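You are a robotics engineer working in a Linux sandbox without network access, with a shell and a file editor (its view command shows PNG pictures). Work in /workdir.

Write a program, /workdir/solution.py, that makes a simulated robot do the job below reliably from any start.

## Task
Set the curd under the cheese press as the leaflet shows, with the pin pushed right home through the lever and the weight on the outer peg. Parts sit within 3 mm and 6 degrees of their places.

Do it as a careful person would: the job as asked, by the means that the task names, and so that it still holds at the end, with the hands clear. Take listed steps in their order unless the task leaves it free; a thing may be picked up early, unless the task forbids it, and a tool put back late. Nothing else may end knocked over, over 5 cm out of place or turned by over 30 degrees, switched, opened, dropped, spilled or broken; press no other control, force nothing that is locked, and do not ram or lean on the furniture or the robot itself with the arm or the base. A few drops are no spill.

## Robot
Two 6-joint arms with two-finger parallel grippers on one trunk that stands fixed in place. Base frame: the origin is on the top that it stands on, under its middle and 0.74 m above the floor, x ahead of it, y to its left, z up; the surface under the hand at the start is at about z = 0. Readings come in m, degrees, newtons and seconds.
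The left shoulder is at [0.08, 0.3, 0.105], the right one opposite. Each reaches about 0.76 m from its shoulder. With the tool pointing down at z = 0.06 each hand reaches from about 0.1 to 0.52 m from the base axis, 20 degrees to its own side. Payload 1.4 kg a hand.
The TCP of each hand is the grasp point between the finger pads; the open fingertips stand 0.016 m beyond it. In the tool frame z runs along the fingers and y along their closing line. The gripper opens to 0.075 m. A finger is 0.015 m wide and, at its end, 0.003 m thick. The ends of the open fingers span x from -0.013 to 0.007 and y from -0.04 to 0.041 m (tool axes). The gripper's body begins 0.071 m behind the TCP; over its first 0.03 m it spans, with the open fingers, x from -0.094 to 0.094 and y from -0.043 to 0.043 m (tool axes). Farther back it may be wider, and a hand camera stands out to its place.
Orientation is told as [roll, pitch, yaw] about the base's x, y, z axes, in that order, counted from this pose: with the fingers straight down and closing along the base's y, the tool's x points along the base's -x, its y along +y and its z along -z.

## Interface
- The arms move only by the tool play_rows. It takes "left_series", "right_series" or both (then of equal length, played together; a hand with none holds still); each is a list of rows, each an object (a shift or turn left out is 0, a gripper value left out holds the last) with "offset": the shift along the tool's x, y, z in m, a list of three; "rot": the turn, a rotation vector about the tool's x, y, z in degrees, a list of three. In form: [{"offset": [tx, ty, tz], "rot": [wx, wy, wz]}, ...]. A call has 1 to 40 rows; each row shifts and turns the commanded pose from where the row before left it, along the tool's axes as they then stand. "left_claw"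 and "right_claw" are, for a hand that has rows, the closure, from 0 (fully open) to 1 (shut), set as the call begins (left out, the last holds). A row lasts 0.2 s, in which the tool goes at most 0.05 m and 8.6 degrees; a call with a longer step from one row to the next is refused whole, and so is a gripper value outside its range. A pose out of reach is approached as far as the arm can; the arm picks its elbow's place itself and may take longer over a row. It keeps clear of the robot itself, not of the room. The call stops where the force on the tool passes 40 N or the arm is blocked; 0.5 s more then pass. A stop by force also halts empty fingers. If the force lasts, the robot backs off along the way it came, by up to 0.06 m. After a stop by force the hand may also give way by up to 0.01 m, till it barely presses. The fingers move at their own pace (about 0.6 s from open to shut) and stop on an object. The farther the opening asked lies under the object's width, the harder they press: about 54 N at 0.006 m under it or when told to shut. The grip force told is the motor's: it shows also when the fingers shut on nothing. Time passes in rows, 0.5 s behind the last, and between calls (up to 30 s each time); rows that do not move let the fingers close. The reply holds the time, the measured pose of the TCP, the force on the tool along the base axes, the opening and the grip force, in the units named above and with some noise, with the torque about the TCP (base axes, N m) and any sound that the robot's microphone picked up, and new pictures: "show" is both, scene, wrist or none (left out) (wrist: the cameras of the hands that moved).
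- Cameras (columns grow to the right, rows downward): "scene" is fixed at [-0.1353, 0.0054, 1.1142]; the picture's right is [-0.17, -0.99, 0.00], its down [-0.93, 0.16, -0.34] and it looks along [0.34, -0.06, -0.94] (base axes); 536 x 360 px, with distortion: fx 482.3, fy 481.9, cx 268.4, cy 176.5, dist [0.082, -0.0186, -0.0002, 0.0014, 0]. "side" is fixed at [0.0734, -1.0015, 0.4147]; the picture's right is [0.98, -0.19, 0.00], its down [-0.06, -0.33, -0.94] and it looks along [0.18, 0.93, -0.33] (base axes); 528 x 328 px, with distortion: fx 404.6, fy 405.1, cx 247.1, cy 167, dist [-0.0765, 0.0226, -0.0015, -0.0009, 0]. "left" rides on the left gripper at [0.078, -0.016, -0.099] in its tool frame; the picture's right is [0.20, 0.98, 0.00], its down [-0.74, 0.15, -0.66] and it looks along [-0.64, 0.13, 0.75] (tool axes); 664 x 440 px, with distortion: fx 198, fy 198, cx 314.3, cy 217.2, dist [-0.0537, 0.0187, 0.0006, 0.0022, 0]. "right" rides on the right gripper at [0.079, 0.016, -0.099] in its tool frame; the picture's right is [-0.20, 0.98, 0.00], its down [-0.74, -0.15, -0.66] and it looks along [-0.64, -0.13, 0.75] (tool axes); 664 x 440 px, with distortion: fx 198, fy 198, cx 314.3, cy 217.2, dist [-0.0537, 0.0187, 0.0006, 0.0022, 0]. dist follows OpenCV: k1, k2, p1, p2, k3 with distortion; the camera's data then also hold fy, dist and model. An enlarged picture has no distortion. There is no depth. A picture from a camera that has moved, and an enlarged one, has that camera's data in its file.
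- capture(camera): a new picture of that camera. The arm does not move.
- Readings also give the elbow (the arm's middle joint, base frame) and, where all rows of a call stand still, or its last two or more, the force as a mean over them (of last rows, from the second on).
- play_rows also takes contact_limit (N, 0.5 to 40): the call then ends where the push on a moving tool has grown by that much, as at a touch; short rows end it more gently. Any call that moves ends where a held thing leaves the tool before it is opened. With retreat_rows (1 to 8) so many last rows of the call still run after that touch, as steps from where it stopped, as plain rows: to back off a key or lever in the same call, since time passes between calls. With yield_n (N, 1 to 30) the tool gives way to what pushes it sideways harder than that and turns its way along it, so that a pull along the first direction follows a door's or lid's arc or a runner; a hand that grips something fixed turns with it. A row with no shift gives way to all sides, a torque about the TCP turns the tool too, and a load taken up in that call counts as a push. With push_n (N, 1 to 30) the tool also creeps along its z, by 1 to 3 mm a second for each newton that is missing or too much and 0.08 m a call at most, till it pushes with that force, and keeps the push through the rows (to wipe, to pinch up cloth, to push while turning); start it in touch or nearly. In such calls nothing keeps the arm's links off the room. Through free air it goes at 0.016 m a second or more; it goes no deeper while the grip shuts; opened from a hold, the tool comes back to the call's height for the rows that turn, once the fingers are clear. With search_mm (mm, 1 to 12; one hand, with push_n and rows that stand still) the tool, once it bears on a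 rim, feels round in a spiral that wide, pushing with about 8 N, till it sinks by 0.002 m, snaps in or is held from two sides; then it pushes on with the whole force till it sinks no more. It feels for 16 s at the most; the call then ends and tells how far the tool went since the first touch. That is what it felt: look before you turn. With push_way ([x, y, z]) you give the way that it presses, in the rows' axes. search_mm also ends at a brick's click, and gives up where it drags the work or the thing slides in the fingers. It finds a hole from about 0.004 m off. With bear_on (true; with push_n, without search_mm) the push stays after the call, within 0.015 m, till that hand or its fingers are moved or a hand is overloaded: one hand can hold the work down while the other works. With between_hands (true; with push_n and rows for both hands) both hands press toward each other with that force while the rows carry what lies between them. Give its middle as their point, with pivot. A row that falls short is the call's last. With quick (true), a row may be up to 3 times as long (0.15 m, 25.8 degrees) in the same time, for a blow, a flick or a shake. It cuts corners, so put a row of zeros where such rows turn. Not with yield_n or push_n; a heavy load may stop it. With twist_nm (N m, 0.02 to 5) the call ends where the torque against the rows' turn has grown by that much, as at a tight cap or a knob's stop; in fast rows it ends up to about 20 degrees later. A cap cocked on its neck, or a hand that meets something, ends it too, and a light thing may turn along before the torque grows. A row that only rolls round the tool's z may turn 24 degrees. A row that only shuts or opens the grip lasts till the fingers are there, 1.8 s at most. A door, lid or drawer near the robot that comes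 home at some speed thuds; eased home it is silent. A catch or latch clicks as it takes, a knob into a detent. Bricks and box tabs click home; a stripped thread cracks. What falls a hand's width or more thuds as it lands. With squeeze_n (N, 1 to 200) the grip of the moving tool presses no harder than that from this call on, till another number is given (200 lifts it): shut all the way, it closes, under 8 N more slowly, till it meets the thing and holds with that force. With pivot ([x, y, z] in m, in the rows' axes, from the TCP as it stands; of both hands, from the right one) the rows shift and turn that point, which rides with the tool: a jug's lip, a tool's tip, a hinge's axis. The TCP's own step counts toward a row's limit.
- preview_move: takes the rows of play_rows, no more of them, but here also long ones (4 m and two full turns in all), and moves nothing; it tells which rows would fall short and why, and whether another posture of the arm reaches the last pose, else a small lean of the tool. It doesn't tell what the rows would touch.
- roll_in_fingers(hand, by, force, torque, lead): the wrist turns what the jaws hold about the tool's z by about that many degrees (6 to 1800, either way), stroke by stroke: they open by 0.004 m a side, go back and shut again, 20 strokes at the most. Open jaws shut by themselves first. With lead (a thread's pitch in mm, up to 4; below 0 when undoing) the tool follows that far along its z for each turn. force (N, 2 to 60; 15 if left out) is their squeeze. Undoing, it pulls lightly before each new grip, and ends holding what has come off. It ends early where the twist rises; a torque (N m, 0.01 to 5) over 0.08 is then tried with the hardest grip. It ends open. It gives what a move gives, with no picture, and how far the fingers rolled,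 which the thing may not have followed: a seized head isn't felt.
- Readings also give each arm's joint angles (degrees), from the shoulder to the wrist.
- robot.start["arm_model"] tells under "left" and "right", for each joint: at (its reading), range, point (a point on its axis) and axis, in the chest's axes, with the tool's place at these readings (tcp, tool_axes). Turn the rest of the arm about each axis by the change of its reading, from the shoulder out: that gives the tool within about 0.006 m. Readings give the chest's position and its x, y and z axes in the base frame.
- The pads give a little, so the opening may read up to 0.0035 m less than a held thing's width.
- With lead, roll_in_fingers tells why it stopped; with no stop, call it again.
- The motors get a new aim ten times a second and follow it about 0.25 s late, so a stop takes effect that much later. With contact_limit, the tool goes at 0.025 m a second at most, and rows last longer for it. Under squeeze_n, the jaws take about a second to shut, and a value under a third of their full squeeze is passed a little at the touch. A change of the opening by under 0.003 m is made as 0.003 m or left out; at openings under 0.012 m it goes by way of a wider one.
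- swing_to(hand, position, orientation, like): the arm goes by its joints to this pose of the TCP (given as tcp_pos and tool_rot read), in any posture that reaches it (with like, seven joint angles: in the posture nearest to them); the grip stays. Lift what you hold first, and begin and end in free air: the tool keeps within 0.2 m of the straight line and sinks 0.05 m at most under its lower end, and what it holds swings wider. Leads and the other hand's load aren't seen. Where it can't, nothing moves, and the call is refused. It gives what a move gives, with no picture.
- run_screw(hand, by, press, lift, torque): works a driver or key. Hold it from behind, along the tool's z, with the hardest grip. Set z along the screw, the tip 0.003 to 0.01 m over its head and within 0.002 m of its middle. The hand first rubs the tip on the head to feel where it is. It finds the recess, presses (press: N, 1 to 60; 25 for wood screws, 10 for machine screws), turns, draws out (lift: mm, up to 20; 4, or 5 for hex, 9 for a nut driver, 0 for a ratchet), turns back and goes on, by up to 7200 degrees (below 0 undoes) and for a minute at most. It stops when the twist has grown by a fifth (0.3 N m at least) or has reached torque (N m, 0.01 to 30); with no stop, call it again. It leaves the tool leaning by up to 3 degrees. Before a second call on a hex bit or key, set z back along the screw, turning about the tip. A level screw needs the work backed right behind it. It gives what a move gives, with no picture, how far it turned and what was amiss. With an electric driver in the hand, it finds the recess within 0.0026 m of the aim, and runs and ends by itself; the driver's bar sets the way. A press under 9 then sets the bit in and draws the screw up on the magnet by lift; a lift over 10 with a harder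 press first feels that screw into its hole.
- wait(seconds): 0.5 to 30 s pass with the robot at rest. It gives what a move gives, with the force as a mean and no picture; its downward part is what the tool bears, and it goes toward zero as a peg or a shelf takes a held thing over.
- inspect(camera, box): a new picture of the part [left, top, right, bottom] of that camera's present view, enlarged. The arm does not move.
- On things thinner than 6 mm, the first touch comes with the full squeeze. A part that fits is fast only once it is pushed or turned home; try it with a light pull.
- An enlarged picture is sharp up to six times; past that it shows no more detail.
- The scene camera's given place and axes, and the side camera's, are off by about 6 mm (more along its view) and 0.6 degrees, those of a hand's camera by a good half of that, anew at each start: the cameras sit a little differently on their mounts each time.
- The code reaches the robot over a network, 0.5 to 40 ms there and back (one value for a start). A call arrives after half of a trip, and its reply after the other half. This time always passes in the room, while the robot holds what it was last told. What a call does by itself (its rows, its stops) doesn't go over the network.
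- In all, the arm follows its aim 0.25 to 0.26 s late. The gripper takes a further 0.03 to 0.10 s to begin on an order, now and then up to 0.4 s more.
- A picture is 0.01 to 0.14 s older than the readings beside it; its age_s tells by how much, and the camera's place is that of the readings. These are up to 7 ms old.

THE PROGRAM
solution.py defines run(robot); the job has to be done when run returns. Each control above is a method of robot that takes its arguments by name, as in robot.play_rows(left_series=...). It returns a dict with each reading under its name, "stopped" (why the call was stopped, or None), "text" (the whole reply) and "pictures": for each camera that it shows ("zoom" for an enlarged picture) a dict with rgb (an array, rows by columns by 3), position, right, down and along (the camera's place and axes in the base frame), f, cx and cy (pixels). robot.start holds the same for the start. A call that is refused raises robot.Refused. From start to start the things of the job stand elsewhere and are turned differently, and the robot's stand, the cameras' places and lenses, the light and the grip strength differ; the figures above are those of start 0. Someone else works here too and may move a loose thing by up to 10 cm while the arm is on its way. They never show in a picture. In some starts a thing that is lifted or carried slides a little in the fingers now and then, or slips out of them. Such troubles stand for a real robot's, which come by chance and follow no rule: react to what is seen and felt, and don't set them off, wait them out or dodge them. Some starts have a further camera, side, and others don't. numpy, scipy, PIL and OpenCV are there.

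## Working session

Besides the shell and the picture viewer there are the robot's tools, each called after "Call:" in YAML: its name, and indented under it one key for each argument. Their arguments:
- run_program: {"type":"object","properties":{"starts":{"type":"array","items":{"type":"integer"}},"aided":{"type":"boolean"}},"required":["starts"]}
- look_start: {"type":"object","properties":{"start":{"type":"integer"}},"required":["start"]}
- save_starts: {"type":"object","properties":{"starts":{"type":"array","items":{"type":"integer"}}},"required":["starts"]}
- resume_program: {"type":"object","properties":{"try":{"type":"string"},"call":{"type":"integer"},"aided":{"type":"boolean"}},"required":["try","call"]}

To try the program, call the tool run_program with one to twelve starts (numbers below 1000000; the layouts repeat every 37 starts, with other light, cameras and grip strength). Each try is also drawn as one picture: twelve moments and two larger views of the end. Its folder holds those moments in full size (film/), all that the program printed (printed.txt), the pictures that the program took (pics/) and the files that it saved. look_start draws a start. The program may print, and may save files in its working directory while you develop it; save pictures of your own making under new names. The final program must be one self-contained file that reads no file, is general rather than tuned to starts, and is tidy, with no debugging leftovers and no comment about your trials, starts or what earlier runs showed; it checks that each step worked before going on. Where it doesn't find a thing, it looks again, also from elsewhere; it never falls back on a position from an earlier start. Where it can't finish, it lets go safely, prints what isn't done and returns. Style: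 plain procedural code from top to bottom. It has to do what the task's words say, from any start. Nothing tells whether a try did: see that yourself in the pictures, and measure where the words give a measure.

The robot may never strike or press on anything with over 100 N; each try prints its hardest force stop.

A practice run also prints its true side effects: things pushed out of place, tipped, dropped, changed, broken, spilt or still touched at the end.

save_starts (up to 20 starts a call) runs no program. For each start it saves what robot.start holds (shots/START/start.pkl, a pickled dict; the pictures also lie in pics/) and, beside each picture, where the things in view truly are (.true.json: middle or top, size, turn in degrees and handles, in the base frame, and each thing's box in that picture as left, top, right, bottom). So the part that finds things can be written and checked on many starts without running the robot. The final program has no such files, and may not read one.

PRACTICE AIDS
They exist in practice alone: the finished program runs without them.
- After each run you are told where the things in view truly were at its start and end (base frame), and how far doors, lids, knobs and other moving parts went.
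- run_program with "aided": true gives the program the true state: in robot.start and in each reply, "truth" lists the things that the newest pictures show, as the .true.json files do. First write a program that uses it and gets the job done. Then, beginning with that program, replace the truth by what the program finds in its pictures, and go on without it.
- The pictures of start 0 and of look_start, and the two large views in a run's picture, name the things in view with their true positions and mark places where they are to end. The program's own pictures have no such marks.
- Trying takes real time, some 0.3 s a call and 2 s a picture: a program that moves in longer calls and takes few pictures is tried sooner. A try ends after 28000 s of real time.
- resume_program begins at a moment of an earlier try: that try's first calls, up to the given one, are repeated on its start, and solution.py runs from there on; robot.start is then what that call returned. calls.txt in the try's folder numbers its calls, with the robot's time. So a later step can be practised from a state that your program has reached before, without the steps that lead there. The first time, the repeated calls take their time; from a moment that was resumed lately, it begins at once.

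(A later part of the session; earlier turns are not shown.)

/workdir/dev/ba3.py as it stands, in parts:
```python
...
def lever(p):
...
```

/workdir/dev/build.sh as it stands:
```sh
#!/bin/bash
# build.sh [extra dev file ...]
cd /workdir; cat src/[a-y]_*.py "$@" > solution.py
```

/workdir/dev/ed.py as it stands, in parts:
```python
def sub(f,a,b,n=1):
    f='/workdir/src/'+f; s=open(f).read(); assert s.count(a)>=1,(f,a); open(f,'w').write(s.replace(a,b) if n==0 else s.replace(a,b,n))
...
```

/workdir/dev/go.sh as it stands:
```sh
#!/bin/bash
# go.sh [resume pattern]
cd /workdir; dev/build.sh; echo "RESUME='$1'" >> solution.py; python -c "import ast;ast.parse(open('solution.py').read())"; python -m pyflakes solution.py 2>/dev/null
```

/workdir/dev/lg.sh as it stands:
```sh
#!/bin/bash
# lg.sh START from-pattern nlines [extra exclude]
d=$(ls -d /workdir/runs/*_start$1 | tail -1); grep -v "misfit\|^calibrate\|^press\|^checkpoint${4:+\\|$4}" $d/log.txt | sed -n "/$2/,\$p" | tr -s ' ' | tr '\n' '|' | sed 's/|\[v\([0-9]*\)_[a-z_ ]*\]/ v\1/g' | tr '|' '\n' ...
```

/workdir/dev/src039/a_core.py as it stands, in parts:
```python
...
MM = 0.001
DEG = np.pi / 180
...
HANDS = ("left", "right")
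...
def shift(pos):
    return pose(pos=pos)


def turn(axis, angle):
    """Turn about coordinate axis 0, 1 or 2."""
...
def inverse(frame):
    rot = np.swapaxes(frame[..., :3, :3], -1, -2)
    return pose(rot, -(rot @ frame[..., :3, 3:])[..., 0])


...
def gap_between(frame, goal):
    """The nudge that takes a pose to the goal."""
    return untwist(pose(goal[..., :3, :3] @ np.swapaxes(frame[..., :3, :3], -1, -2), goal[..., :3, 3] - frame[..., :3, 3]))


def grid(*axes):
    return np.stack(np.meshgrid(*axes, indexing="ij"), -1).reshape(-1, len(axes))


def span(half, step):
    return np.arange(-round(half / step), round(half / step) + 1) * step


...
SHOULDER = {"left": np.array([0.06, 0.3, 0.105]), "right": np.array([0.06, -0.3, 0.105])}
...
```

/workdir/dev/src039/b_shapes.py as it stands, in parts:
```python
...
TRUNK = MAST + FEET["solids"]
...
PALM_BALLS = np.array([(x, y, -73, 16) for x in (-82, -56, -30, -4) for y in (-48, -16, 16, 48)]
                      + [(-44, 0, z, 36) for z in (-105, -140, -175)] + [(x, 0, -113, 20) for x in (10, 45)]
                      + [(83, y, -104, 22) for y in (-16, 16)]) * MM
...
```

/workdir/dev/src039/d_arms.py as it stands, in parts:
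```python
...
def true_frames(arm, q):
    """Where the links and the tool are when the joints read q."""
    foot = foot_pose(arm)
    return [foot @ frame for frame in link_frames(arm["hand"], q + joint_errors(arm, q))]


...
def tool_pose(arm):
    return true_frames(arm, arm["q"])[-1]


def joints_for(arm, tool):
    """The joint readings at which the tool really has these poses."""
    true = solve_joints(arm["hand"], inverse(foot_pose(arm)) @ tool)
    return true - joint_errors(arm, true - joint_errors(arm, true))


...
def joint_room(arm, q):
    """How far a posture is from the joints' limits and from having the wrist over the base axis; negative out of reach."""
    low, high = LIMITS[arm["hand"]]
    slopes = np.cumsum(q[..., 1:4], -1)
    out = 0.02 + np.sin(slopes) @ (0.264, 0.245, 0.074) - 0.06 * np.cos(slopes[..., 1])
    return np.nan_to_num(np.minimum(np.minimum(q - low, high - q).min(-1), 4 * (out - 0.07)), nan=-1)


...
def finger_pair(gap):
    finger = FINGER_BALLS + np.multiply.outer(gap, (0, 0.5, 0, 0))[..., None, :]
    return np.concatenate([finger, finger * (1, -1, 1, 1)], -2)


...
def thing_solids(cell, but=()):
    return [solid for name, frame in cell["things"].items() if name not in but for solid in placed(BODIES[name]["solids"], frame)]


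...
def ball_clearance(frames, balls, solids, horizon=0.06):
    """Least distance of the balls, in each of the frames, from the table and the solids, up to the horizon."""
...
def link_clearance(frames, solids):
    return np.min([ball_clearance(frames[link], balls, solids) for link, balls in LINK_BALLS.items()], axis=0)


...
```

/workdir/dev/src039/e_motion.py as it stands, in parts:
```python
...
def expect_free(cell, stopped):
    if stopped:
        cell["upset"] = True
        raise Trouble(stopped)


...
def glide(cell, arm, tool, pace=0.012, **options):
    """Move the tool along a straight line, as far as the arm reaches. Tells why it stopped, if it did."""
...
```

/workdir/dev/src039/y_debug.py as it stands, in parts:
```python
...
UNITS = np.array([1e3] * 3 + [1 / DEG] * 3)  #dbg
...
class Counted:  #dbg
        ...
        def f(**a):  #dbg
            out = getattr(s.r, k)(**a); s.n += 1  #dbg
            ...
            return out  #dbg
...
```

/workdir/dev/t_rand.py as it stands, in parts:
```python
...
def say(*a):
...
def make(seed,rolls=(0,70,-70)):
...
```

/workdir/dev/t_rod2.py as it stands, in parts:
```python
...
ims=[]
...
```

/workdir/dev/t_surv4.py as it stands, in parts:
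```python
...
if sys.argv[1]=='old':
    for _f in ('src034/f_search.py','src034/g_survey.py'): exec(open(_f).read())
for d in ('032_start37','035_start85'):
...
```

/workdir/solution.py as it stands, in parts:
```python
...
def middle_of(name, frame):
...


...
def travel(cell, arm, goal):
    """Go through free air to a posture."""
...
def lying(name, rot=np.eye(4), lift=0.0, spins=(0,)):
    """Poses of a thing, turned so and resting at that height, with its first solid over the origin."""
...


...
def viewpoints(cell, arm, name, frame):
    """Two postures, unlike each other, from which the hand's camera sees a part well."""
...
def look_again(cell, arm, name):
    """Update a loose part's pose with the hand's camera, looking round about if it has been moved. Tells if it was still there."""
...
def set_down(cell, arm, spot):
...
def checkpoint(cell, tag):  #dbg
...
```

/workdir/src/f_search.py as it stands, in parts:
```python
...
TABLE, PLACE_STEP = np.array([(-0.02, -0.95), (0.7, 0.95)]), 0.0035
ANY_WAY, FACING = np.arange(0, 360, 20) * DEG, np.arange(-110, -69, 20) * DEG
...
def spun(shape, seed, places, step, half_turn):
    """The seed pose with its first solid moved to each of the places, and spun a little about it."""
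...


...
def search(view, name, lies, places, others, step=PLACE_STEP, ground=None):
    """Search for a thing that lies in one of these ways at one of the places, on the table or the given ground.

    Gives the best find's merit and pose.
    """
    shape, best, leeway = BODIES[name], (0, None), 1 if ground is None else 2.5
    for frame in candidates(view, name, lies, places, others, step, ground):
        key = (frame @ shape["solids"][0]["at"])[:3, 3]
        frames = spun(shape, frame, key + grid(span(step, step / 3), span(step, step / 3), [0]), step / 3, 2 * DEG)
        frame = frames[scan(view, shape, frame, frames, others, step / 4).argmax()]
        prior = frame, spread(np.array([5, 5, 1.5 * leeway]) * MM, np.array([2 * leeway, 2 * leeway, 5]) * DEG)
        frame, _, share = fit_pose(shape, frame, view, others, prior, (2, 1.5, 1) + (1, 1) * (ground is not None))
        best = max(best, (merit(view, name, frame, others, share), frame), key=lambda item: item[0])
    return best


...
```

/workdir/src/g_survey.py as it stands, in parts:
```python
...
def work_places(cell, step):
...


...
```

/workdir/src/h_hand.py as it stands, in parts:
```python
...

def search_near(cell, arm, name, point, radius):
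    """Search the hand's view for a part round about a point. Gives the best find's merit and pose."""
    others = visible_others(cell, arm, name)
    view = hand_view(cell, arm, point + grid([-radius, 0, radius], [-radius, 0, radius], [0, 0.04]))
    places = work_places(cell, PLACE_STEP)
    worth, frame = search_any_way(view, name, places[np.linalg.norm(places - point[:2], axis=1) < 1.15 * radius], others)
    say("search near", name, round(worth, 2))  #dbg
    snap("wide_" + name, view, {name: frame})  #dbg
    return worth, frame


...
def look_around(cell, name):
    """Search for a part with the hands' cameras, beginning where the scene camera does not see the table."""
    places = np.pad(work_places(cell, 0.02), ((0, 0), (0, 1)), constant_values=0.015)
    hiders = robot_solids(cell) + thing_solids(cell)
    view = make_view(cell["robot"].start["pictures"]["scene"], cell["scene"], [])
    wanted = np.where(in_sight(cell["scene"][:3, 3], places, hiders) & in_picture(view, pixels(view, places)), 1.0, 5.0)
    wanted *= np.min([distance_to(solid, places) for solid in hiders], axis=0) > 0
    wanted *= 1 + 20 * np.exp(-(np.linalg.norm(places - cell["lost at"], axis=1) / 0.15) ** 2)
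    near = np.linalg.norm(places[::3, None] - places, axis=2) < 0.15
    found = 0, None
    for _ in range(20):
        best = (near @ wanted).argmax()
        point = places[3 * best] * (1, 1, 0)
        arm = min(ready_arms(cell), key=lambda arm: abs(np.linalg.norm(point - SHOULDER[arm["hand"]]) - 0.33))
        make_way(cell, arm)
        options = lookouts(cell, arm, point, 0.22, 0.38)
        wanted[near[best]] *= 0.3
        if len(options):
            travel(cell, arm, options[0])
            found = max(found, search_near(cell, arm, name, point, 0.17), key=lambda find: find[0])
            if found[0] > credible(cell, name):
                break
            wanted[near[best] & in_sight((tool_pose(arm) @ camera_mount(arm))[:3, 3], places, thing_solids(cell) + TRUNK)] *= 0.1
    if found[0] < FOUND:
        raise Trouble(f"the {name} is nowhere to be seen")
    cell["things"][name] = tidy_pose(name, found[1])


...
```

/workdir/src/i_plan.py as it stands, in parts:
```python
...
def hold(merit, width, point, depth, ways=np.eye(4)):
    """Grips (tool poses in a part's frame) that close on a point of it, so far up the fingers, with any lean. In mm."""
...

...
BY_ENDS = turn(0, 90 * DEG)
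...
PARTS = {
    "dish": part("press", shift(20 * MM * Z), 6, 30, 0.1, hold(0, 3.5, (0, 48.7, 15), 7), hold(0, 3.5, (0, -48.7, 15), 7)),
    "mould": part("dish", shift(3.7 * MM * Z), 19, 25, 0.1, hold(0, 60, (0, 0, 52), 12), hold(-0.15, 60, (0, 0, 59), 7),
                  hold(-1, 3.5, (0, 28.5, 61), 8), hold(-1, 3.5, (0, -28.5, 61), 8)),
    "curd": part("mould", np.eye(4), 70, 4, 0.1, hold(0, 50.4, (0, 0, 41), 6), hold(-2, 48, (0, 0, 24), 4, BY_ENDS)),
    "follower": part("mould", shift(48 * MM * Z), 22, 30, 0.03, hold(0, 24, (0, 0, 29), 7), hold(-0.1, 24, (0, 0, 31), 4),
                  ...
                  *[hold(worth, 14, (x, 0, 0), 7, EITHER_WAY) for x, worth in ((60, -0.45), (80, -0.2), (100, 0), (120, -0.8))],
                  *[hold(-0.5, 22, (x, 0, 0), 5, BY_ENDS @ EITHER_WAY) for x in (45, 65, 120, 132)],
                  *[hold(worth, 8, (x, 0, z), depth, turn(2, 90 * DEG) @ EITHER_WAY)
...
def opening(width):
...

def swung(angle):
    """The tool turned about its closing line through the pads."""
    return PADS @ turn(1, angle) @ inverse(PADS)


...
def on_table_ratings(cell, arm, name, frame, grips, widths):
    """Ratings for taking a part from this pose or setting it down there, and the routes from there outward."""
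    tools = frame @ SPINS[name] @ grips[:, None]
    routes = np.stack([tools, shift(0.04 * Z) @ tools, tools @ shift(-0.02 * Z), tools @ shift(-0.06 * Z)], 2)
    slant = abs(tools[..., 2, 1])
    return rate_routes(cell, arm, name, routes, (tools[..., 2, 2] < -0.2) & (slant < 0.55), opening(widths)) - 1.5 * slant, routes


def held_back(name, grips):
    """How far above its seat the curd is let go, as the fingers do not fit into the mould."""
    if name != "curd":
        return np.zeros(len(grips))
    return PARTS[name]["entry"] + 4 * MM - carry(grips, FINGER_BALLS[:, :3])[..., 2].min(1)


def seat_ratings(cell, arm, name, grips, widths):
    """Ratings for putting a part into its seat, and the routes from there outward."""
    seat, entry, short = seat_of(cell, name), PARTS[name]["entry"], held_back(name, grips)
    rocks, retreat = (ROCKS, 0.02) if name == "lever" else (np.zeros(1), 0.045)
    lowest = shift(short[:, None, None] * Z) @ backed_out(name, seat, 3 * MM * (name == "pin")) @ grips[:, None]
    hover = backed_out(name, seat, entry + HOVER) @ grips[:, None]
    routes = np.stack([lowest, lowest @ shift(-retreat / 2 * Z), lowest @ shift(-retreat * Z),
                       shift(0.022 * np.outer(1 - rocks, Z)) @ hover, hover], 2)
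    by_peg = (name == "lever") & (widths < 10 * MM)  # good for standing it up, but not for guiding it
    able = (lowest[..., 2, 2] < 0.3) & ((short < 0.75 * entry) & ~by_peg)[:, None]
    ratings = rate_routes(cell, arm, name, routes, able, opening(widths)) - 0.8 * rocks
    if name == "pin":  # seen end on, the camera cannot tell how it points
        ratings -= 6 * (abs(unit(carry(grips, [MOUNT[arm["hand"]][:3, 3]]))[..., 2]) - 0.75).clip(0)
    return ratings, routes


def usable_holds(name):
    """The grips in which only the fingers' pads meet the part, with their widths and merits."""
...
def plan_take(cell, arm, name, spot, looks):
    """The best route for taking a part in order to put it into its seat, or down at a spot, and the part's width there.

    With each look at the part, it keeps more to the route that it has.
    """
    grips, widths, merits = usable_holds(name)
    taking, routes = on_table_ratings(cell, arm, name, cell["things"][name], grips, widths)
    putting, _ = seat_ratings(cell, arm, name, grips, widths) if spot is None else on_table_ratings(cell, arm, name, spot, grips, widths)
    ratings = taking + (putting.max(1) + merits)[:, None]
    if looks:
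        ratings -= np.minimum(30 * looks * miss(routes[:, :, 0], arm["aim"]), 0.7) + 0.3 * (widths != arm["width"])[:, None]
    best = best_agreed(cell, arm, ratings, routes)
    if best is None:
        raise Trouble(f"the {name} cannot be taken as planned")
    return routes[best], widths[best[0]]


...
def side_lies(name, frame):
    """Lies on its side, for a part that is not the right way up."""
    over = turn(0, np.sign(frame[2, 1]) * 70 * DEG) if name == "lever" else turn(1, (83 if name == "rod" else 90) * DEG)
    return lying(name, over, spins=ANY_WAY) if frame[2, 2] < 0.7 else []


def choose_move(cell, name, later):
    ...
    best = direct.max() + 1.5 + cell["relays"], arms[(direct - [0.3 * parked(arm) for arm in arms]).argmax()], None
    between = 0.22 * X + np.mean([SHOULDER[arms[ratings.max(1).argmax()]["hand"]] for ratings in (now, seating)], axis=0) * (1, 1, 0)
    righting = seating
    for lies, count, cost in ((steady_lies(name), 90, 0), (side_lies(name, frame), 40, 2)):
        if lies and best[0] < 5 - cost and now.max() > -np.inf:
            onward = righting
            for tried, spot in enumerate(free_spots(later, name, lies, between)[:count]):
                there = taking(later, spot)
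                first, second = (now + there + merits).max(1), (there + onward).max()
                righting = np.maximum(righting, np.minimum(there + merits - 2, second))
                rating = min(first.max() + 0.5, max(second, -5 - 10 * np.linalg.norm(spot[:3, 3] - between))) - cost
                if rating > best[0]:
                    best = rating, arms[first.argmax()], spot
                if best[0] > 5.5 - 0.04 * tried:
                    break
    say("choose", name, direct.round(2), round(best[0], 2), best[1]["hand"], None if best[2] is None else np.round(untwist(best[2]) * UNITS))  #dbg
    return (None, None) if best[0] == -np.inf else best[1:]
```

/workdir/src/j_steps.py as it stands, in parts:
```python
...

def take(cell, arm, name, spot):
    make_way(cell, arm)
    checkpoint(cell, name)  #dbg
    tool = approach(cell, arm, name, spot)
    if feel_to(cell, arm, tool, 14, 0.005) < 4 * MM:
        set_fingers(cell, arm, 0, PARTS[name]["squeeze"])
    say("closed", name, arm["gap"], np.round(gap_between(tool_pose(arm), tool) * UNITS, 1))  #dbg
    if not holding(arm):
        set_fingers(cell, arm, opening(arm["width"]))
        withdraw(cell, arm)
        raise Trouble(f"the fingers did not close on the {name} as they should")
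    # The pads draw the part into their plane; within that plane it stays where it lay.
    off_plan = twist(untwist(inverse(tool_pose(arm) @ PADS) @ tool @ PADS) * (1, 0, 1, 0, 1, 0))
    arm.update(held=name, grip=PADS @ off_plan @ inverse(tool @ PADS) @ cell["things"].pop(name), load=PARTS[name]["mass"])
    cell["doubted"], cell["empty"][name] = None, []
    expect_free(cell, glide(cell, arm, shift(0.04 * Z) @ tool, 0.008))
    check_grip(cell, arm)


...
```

```bash
cd /workdir/dev; python - <<'E'
from ed import *
# A
sub('f_search.py','''        frames = spun(shape, frame, key + grid(span(step, step / 3), span(step, step / 3), [0]), step / 3, 2 * DEG)
''','''        frames = spun(shape, frame, key + grid(span(2 * step, step / 3), span(2 * step, step / 3), [0]), step / 3, 2 * step / shape["size"])
''')
# B
sub('h_hand.py','''    places = work_places(cell, PLACE_STEP)
    worth''','''    places = within_reach(work_places(cell, PLACE_STEP))
    worth''')
sub('h_hand.py','np.pad(work_places(cell, 0.02),','np.pad(within_reach(work_places(cell, 0.02)),')
sub('h_hand.py','''def search_near(''','''def within_reach(places):
    return places[np.min([np.linalg.norm(places - SHOULDER[hand][:2], axis=1) for hand in HANDS], axis=0) < 0.66]


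def search_near(''')
# C
sub('i_plan.py','hold(-0.5, 22, (x, 0, 0), 5, BY_ENDS','hold(-0.5, 22, (x, 0, 0), 3.5, BY_ENDS')
sub('i_plan.py','np.sign(frame[2, 1]) * 70 * DEG)','np.sign(frame[2, 1]) * 85 * DEG)')
# D
sub('i_plan.py','''def swung(angle):''','''def by_peg(name, widths):
    """Which grips are on a peg of the lever. They bear it only while it is upright, and do not guide it well enough to fit it."""
    return (name == "lever") & (np.asarray(widths) < 10 * MM)


def on_side(frame):
    return frame[2, 2] < 0.7


def stood_up(frame, share=1.0):
    """The lever's pose once it is rolled upright over its lower edge, or a share of the way there."""
    roll = np.arctan2(frame[2, 1], frame[2, 2])
    lower_edge = shift(np.array([0, -7 * np.sign(roll), -11]) * MM)
    return frame @ lower_edge @ turn(0, -share * roll) @ inverse(lower_edge)


def swung(angle):''')
sub('i_plan.py','''    by_peg = (name == "lever") & (widths < 10 * MM)  # good for standing it up, but not for guiding it
    able = (lowest[..., 2, 2] < 0.3) & ((short < 0.75 * entry) & ~by_peg)[:, None]
''','''    able = (lowest[..., 2, 2] < 0.3) & ((short < 0.75 * entry) & ~by_peg(name, widths))[:, None]
''')
sub('i_plan.py','''    slant = abs(tools[..., 2, 1])
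''','''    if name == "lever" and on_side(frame):
        routes[by_peg(name, widths), 0, 1] = stood_up(frame) @ grips[by_peg(name, widths)]
    slant = abs(tools[..., 2, 1])
''')
sub('i_plan.py','''def held_back(name, grips):''','''def bearing(name, spot, widths):
    """Zero for the grips that can carry a part to a spot, else -inf."""
    return np.where(by_peg(name, widths) & (spot is not None and on_side(spot)), -np.inf, 0)


def held_back(name, grips):''')
sub('i_plan.py','(putting.max(1) + merits)[:, None]','(putting.max(1) + merits + bearing(name, spot, widths))[:, None]')
sub('i_plan.py','(now + there + merits).max(1), (there','(now + there + merits + bearing(name, spot, widths)).max(1), (there')
sub('i_plan.py','spins=ANY_WAY) if frame[2, 2] < 0.7 else []','spins=ANY_WAY) if on_side(frame) else []')
sub('j_steps.py','''    expect_free(cell, glide(cell, arm, shift(0.04 * Z) @ tool, 0.008))
''','''    if by_peg(name, arm["width"]):
        tool = roll_upright(cell, arm)
    expect_free(cell, glide(cell, arm, shift(0.04 * Z) @ tool, 0.008))
''')
sub('j_steps.py','''def take(cell, arm, name, spot):''','''def roll_upright(cell, arm):
    """Roll the held lever upright while the table bears it. Gives the tool's pose for that."""
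    frame = tool_pose(arm) @ arm["grip"]
    for share in np.linspace(0, 1, 7) if on_side(frame) else []:
        glide(cell, arm, shift(1.5 * MM * Z) @ stood_up(frame, share) @ inverse(arm["grip"]), contact_limit=20)
        say("roll", np.round(gap_between(tool_pose(arm) @ arm["grip"], stood_up(frame, share)) * UNITS, 1), arm["force"])  #dbg
    return stood_up(frame) @ inverse(arm["grip"])


def take(cell, arm, name, spot):''')
E
export OMP_NUM_THREADS=1 OPENBLAS_NUM_THREADS=1; python t_rod2.py | grep -- '->\|true'; ls /workdir/runs/041_start6[26]/cp*lever*; python t_rand.py 2 7;  cd ..; dev/go.sh '041_start6[26]/cp*lever*'
```

```text
060 true score [0.23]
  -> 0.61 [-1. -2. -1.] 2
061 true score [0.09]
  -> 0.46 [ 7.  5. -0.] 12
062 true score [0.08]
  -> 0.59 [ 0. -2. -1.] 2
/workdir/runs/041_start62/cp272_lever.pkl
/workdir/runs/041_start62/cp310_lever.pkl
/workdir/runs/041_start66/cp401_lever.pkl
2 28 -0.185 0.3 70 -69 [0.467, -0.319] ['l:-inf'] 1s
3 19 -0.335 0.3 -70 -94 [0.513, -0.669] ['r:1.1', 'l:5.65 direct 3.15'] 11s
4 17 0.315 0.3 -70 83 [0.514, -0.086] ['l:-inf'] 0s
5 16 0.165 0.3 0 -93 [0.532, -0.139] ['r:4.25 direct 2.75'] 3s
6 10 -0.035 0.25 70 101 [0.493, -0.395] ['r:-8.0', 'l:-5.68', 'l:-1.19', 'l:9.08 direct 4.58'] 31s
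```

```bash
cd /workdir/dev; export OMP_NUM_THREADS=1 OPENBLAS_NUM_THREADS=1; cat > t_why2.py <<'E'
from t_rand import *
for s in map(int,sys.argv[1:]):
    cell,info=make(s); print(info,{n:(f[:2,3]*1000).round().tolist() for n,f in cell['things'].items() if n not in list(PARTS)[:5]})
    g,w,m=usable_holds('lever'); a=cell['arms']['right']; f=cell['things']['lever']
    r,routes=on_table_ratings(cell,a,'lever',f,g,w)
    solids = TRUNK + cell["walls"] + thing_solids(cell, ['lever'])
    for W in np.unique(w):
        rt=routes[w==W,0]; ok=(rt[:,0,2,2]<-.2)&(abs(rt[:,0,2,1])<.55); rt=rt[ok]
        if not len(rt): continue
        q=joints_for(a,rt); room=joint_room(a,q).min(1); R=room>-5*DEG
        print('  width',W,'n',len(rt),'reach',R.sum(),end=' ')
        if R.any():
            fr=true_frames(a,q[R].reshape(-1,6)); fi=ball_clearance(fr[-1],finger_pair(opening(W)),solids,.01).reshape(R.sum(),-1).min(1); pa=ball_clearance(fr[-1],PALM_BALLS,solids).reshape(R.sum(),-1).min(1); li=link_clearance(fr,solids).reshape(R.sum(),-1).min(1)
            print('fingers ok',(fi>-.0015).sum(),(fi.max()*1000).round(1),'palm ok',(pa>.002).sum(),(pa.max()*1000).round(1),'links ok',(li>.002).sum(),(li.max()*1000).round(1),'best',r[w==W].max())
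        else: print()
E
python t_why2.py 2 4 6
```

```text
(28, -0.185, np.float64(0.3), 70, -69, [0.467, -0.319]) {'press': [300.0, -185.0], 'leaflet': [551.0, -158.0], 'cheeses': [650.0, -641.0], 'pin': [338.0, -375.0], 'slate': [275.0, 145.0], 'weight': [337.0, -538.0], 'pin rest': [350.0, -426.0], 'rod rest': [255.0, -515.0], 'lever rest': [449.0, -567.0], 'lever': [436.0, -216.0]}
  width 0.008 n 54 reach 2 fingers ok 2 6.0 palm ok 0 -42.1 links ok 2 18.8 best -inf
  width 0.022 n 78 reach 0 
(17, 0.315, np.float64(0.3), -70, 83, [0.514, -0.086]) {'press': [301.0, 315.0], 'leaflet': [528.0, 296.0], 'cheeses': [652.0, -141.0], 'pin': [342.0, 142.0], 'slate': [275.0, 645.0], 'weight': [221.0, 98.0], 'pin rest': [350.0, 75.0], 'rod rest': [255.0, -15.0], 'lever rest': [442.0, 19.0], 'lever': [509.0, -193.0]}
  width 0.008 n 54 reach 0 
  width 0.022 n 78 reach 9 fingers ok 0 -2.9 palm ok 0 -9.8 links ok 8 50.7 best -inf
(10, -0.035, np.float64(0.25), 70, 101, [0.493, -0.395]) {'press': [251.0, -35.0], 'leaflet': [482.0, -7.0], 'cheeses': [602.0, -493.0], 'pin': [354.0, -168.0], 'slate': [226.0, 295.0], 'weight': [294.0, -348.0], 'pin rest': [300.0, -276.0], 'rod rest': [206.0, -366.0], 'lever rest': [387.0, -372.0], 'lever': [506.0, -502.0]}
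  width 0.008 n 54 reach 4 fingers ok 4 10.0 palm ok 0 -25.0 links ok 4 60.0 best -inf
  width 0.022 n 78 reach 50 fingers ok 38 0.8 palm ok 44 52.5 links ok 50 60.0 best 1.5106891734564496
```

Call:
resume_program:
  try: "041_start66"
  call: 401

```text
start 66: the program ran to its end; ended at 1326 s after 220 calls; force stops 0; side effects: none; picture: runs/042_start66/film.png
truly, at the start (base frame, m): whey dish middle [0.376, 0.011, 0.011], turned -79.0 degrees; cheese mould middle [0.138, 0.129, 0.035], turned 136.0 degrees; cheese curd middle [0.38, 0.188, 0.024], turned -33.0 degrees; wooden follower middle [0.173, -0.333, 0.018], turned -25.0 degrees; push rod middle [0.145, -0.542, 0.022], turned 128.0 degrees; press lever middle [0.555, -0.353, 0.015], turned -17.0 degrees; pivot pin middle [0.31, -0.417, 0.01], turned 170.0 degrees; iron weight middle [0.33, -0.563, 0.023], turned -95.0 degrees; lever rest middle [0.442, -0.366, 0.007], turned -94.0 degrees; pin rest middle [0.34, -0.439, 0.014], turned -110.0 degrees; curd slate middle [0.275, 0.145, 0.004], turned -90.0 degrees; rod rest middle [0.255, -0.515, 0.01], turned -90.0 degrees; leaflet middle [0.634, -0.035, 0.133], turned -93.0 degrees; ripening cheese middle [0.65, -0.565, 0.034], turned -90.0 degrees; ripening cheese middle [0.65, -0.64, 0.034], turned -90.0 degrees; ripening slats middle [0.65, -0.64, 0.007], turned -90.0 degrees
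truly, at the end (base frame, m): whey dish middle [0.3, -0.184, 0.031], turned -141.0 degrees; cheese mould middle [0.3, -0.184, 0.059], turned 150.0 degrees; cheese curd middle [0.301, -0.185, 0.048], turned -63.0 degrees; wooden follower middle [0.299, -0.184, 0.09], turned -161.0 degrees; push rod middle [0.3, -0.185, 0.116], turned -132.0 degrees; press lever middle [0.3, -0.203, 0.158], turned -90.0 degrees; pivot pin middle [0.292, -0.095, 0.15], turned -89.0 degrees; iron weight middle [0.3, -0.306, 0.182], turned -51.0 degrees
The curd is under the press.
```

```bash
cd /workdir/dev; ./lg.sh 66 'look' 75 '^settle'
```

```text
look lever 0.75 [-1.1 0.1 -2.9 -0.6 -1.2 -0.3] [ 553.3 -352.2 14.2] v001
plan right 5.2 190 [-3. 26. 95. 35. 4. 14.] vetoes 0
look lever 0.85 [ 1.8 -1.6 1.5 -0.2 0.9 0.4] [ 555.5 -353.1 14.3] v002
plan right 5.11 190 [-3. 27. 93. 37. 4. 14.] vetoes 0
look lever 0.87 [-0.2 -1.9 -0.4 -0.3 0.1 -0.3] [ 555.1 -355.5 13.9] v003
plan right 5.05 190 [-3. 27. 93. 37. 4. 14.] vetoes 0
feel [ 1.7 0.6 -1.2 0. 0. 0.3] [0.1 1.5 2.2]
feel [ 0.6 -0.3 1.3 0.1 -0.2 0.1] [-7.6 0.1 -0.9]
closed lever 0.0213 [-0.7 0.1 0.9 0.2 -0.1 -0.1] v004 v005
grip lever 0.73 0.76 [ 0.2 -0.1 -0.5 -0.3 0.2 -0.3] 0.0213
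plan right 5.02 2 [ 70. 7. 120. 30. -7. -29.] vetoes 0 v006 v007
grip lever 0.75 0.76 [-0.1 0. 0. -0.2 -0.2 0. ] 0.0213
feel [-1.1 -3.1 -0.8 -0.4 0.3 -0.1] [-0.3 0.2 2.4]
feel [-0.7 -3. -0.2 -0.8 0.4 -0.1] [2. 6.1 0.6]
===== lever
choose pin [5.3 5.16] 8.8 right None
choose weight [-inf 5.88] 9.38 right None
choose lever [-inf -inf] 1.16 left [423. 157. 11. 0. 0. 60.]
TEXT 435 play_rows ["right hand out of reach, approached as far as the arm can: row 7 (row 7: the arm can't take that pose from this posture; short by
look lever 0.59 [-2.2 -4.9 -6.6 2.3 2.2 0.9] [184.1 78.5 13.6] v008
plan left -1.36 340 [-27. 27. 111. 76. 22. -34.] vetoes 0
look lever 0.62 [ 2.2 1. 2.7 -1.2 -4.2 -0.6] [187. 79.7 13.1] v009
plan left 0.39 340 [-27. 24. 113. 73. 21. -34.] vetoes 0
look lever 0.68 [ 0.1 -0.5 -0.4 0.6 -2.7 -0.1] [187.2 79.2 13.3] v010
plan left 0.44 340 [-28. 22. 114. 71. 20. -35.] vetoes 0
feel [-1.5 -1.2 -0.3 -0.2 0.5 0.2] [0.7 0.6 1.9]
closed lever 0.007 [-1. -0.9 0.7 -0.1 0.2 0.2]
roll [-0.9 0.2 -0.3 0.1 0.1 0. ] [ 1.8 0.8 -1.6]
roll [-0.5 -0.1 -2.9 0.1 -0. -0.2] [ 4.2 -0.7 0.2]
roll [ 0.9 0.4 -2.9 0.3 0.1 0.2] [ 3.5 -1.2 0.6]
roll [ 0.7 -0.2 -1.3 -0.1 -0.1 0.1] [ 2.7 -0.8 0.9]
roll [ 0.5 1.1 -2.1 0.1 -0.2 0.1] [ 1.7 -1.5 2.5]
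roll [ 0.5 0.2 -0.9 0. -0.1 -0.2] [ 0.5 2.2 -0.1]
roll [-0.9 0.2 -2.1 0.3 0.1 -0.2] [ 1.7 2.8 -0.5] v011 v012
grip lever 0.37 0.72 [ 3.9 0.3 -1.6 0.9 -9.6 1.6] 0.0067
plan left 5.09 2 [ 6. 19. 107. 21. 24. 27.] vetoes 0 v013 v014
grip lever 0.74 0.75 [-0. 0.3 0.2 0.2 -0.2 0.1] 0.0067
feel [-0.9 0.9 -0.9 0.2 0.3 0.1] [-7.7 -0.7 -0.3]
===== lever
choose lever [3.74 -inf] 8.24 left None
look lever 0.8 [ 2. 0.4 -1.3 0.8 -1.3 0.3] [478.8 249.3 21.1] v015
plan left 3.55 9 [-24. 29. 95. 51. -39. -82.] vetoes 0
look lever 0.73 [-0.8 1.7 0.7 -0.5 1.4 -1. ] [479.9 250.1 19.6] v016
plan left 1.57 9 [-23. 30. 95. 51. -37. -80.] vetoes 0
look lever 0.83 [ 0.6 2. -0.4 -0.1 -0.1 0.3] [480. 252.4 19.2] v017
plan left 1.4 9 [-23. 29. 95. 51. -37. -80.] vetoes 0
feel [-0.1 -0.3 -1.6 -0.3 0.2 -0.1] [-1.1 0.1 1.8]
closed lever 0.0134 [ 0.4 -1.4 -0.7 -0.3 0.2 -0.2] v018
grip lever 0.78 0.78 [-0.5 0. -0.2 0.1 -0.2 0.4] 0.0134
plan left 2.47 0 [-56. 31. 63. 52. 24. 27.] vetoes 0 v019
grip lever 0.77 0.77 [ 0.1 -0.1 -0. 0.1 0.1 0. ] 0.0134 v020 v021
grip lever 0.78 0.78 [ 0.1 0.1 -0.1 0. -0. -0.1] 0.0134
feel [-1. -0. 1.7 -0.2 -0. 0.1] [-3.7 4.7 -5.5] v022 v023
grip lever 0.73 0.73 [-0.1 -0.1 0. 0. 0. -0. ] 0.0134
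inside lever [-1.4 4.2 0.3]
feel [ 0.3 -0.8 -7.8 -0.5 -0. 0.1] [ 5.2 -7.1 1.7]
feel [ 0.2 -0.1 0.5 -0.1 0. -0.1] [ 5.2 -6.6 1.4]
feel [-0.6 -0.3 -0.7 0.4 -0.2 0.1] [ 6.7 -8.6 3.4] v024 v025
grip lever 0.51 0.48 [-0.1 0. 0. -0. 0.1 -0. ] 0.0134
inside lever [0.6 0.6 0.4] v026
placed lever True 0.71 [-0.1 2.4 -2.7 -0.2 -0.6 -1.6] v027
seated lever [-2.7 2.4 1.7]
===== pin
choose pin [5.3 5.16] 6.8 left None
plan left 5.3 65 [-65. 17. 114. 48. -17. 95.] vetoes 0
look pin 0.78 [ 0.6 1. -1. 0.6 -1.6 0.7] [305.3 47.6 9.2] v028
plan left 4.93 65 [-66. 18. 115. 48. -19. 93.] vetoes 0
look pin 0.8 [ 0.1 0.2 -0.1 0.2 -0.6 0.1] [305.4 47.8 9.2] v029
plan left 4.89 65 [-66. 18. 115. 47. -19. 93.] vetoes 0
feel [ 0.9 -0.4 -0.2 0.2 0.3 -0.5] [-1.8 -0.5 1.3]
closed pin 0.0185 [ 0.4 -0.9 0.3 0.1 0.3 -0.7] v030
grip pin 0.81 0.81 [ 0.3 0.4 -0.4 -0.1 -0.5 0.3] 0.0185
plan left 2.58 0 [-67. -7. 135. -9. 2. 101.] vetoes 0 v031
grip pin 0.87 0.87 [ 0.2 -0.1 -0.1 -0.1 -1. 0.3] 0.0185 v032 v033
grip pin 0.87 0.87 [-0. -0.1 0. -0. 0. 0.1] 0.0185
```

```bash
cd /workdir/dev; ls ../runs/042_start66/cp*; cat > prelude.py <<'E'
_resume=resume
def resume(robot):
    cell=_resume(robot); arm=cell['arms']['left']
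    spot=shift((0.50,0.40,0))@turn(2,-90*DEG)@lying('lever',turn(0,88*DEG))[0]
    take(cell,arm,'lever',spot); set_down(cell,arm,spot)
    for posture in viewpoints(cell, arm, 'lever', cell["things"]['lever']):
        travel(cell, arm, posture); cell['things']['lever']=search_near(cell,arm,'lever',middle_of('lever',spot)*(1,1,0),0.2)[1]; look_again(cell,arm,'lever')
    say(np.round(middle_of('lever',cell['things']['lever'])*1000),Rotation.from_matrix(cell['things']['lever'][:3,:3]).as_euler('xyz',degrees=True).round())
    cell['relays']=0; checkpoint(cell,'toward'); raise SystemExit
E
cd ..; dev/go.sh '042_start66/cp*lever*'; cat dev/prelude.py >> solution.py
```

```text
../runs/042_start66/cp401_lever.pkl
../runs/042_start66/cp436_lever.pkl
../runs/042_start66/cp476_lever.pkl
../runs/042_start66/cp528_pin.pkl
../runs/042_start66/cp578_weight.pkl
```

```bash
cd /workdir; ls; wc -l src/*; cat dev/go.sh; cat dev/final.sh; cat dev/prelude.py; ls runs | tail -20
```

```text
dev
pics
runs
shots
solution.py
src
start0
   151 src/a_core.py
   286 src/b_shapes.py
   172 src/c_vision.py
   142 src/d_arms.py
   208 src/e_motion.py
   238 src/f_search.py
   112 src/g_survey.py
   305 src/h_hand.py
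   262 src/i_plan.py
   398 src/j_steps.py
    28 src/y_debug.py
  2302 total
#!/bin/bash
# go.sh [resume pattern]
cd /workdir; dev/build.sh; echo "RESUME='$1'" >> solution.py; python -c "import ast;ast.parse(open('solution.py').read())"; python -m pyflakes solution.py 2>/dev/null
#!/bin/bash
# the tidy build
cd /workdir; python - <<'P'
import glob,re
t=''.join(open(f).read() for f in sorted(glob.glob('src/[a-x]_*.py')))
t=''.join(l for l in t.splitlines(True) if not l.rstrip().endswith('#dbg'))
t=t.replace('set_up(robot) if not RESUME else resume(robot)','set_up(robot)')
t=re.sub(r'\n{4,}','\n\n\n',t).rstrip()+'\n'
open('solution.py','w').write(t)
P
wc solution.py; grep -n "dbg\|RESUME\|say(\|snap(\|UNITS\|open(\|pickle" solution.py
_resume=resume
def resume(robot):
    cell=_resume(robot); arm=cell['arms']['left']
    spot=shift((0.50,0.40,0))@turn(2,-90*DEG)@lying('lever',turn(0,88*DEG))[0]
    take(cell,arm,'lever',spot); set_down(cell,arm,spot)
    for posture in viewpoints(cell, arm, 'lever', cell["things"]['lever']):
        travel(cell, arm, posture); cell['things']['lever']=search_near(cell,arm,'lever',middle_of('lever',spot)*(1,1,0),0.2)[1]; look_again(cell,arm,'lever')
    say(np.round(middle_of('lever',cell['things']['lever'])*1000),Rotation.from_matrix(cell['things']['lever'][:3,:3]).as_euler('xyz',degrees=True).round())
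    cell['relays']=0; checkpoint(cell,'toward'); raise SystemExit
038_start21
038_start22
038_start23
038_start24
038_start25
038_start26
038_start27
038_start28
038_start29
038_start30
038_start31
039_start28
039_start29
039_start30
039_start31
041_start62
041_start65
041_start66
041_start68
042_start66
```

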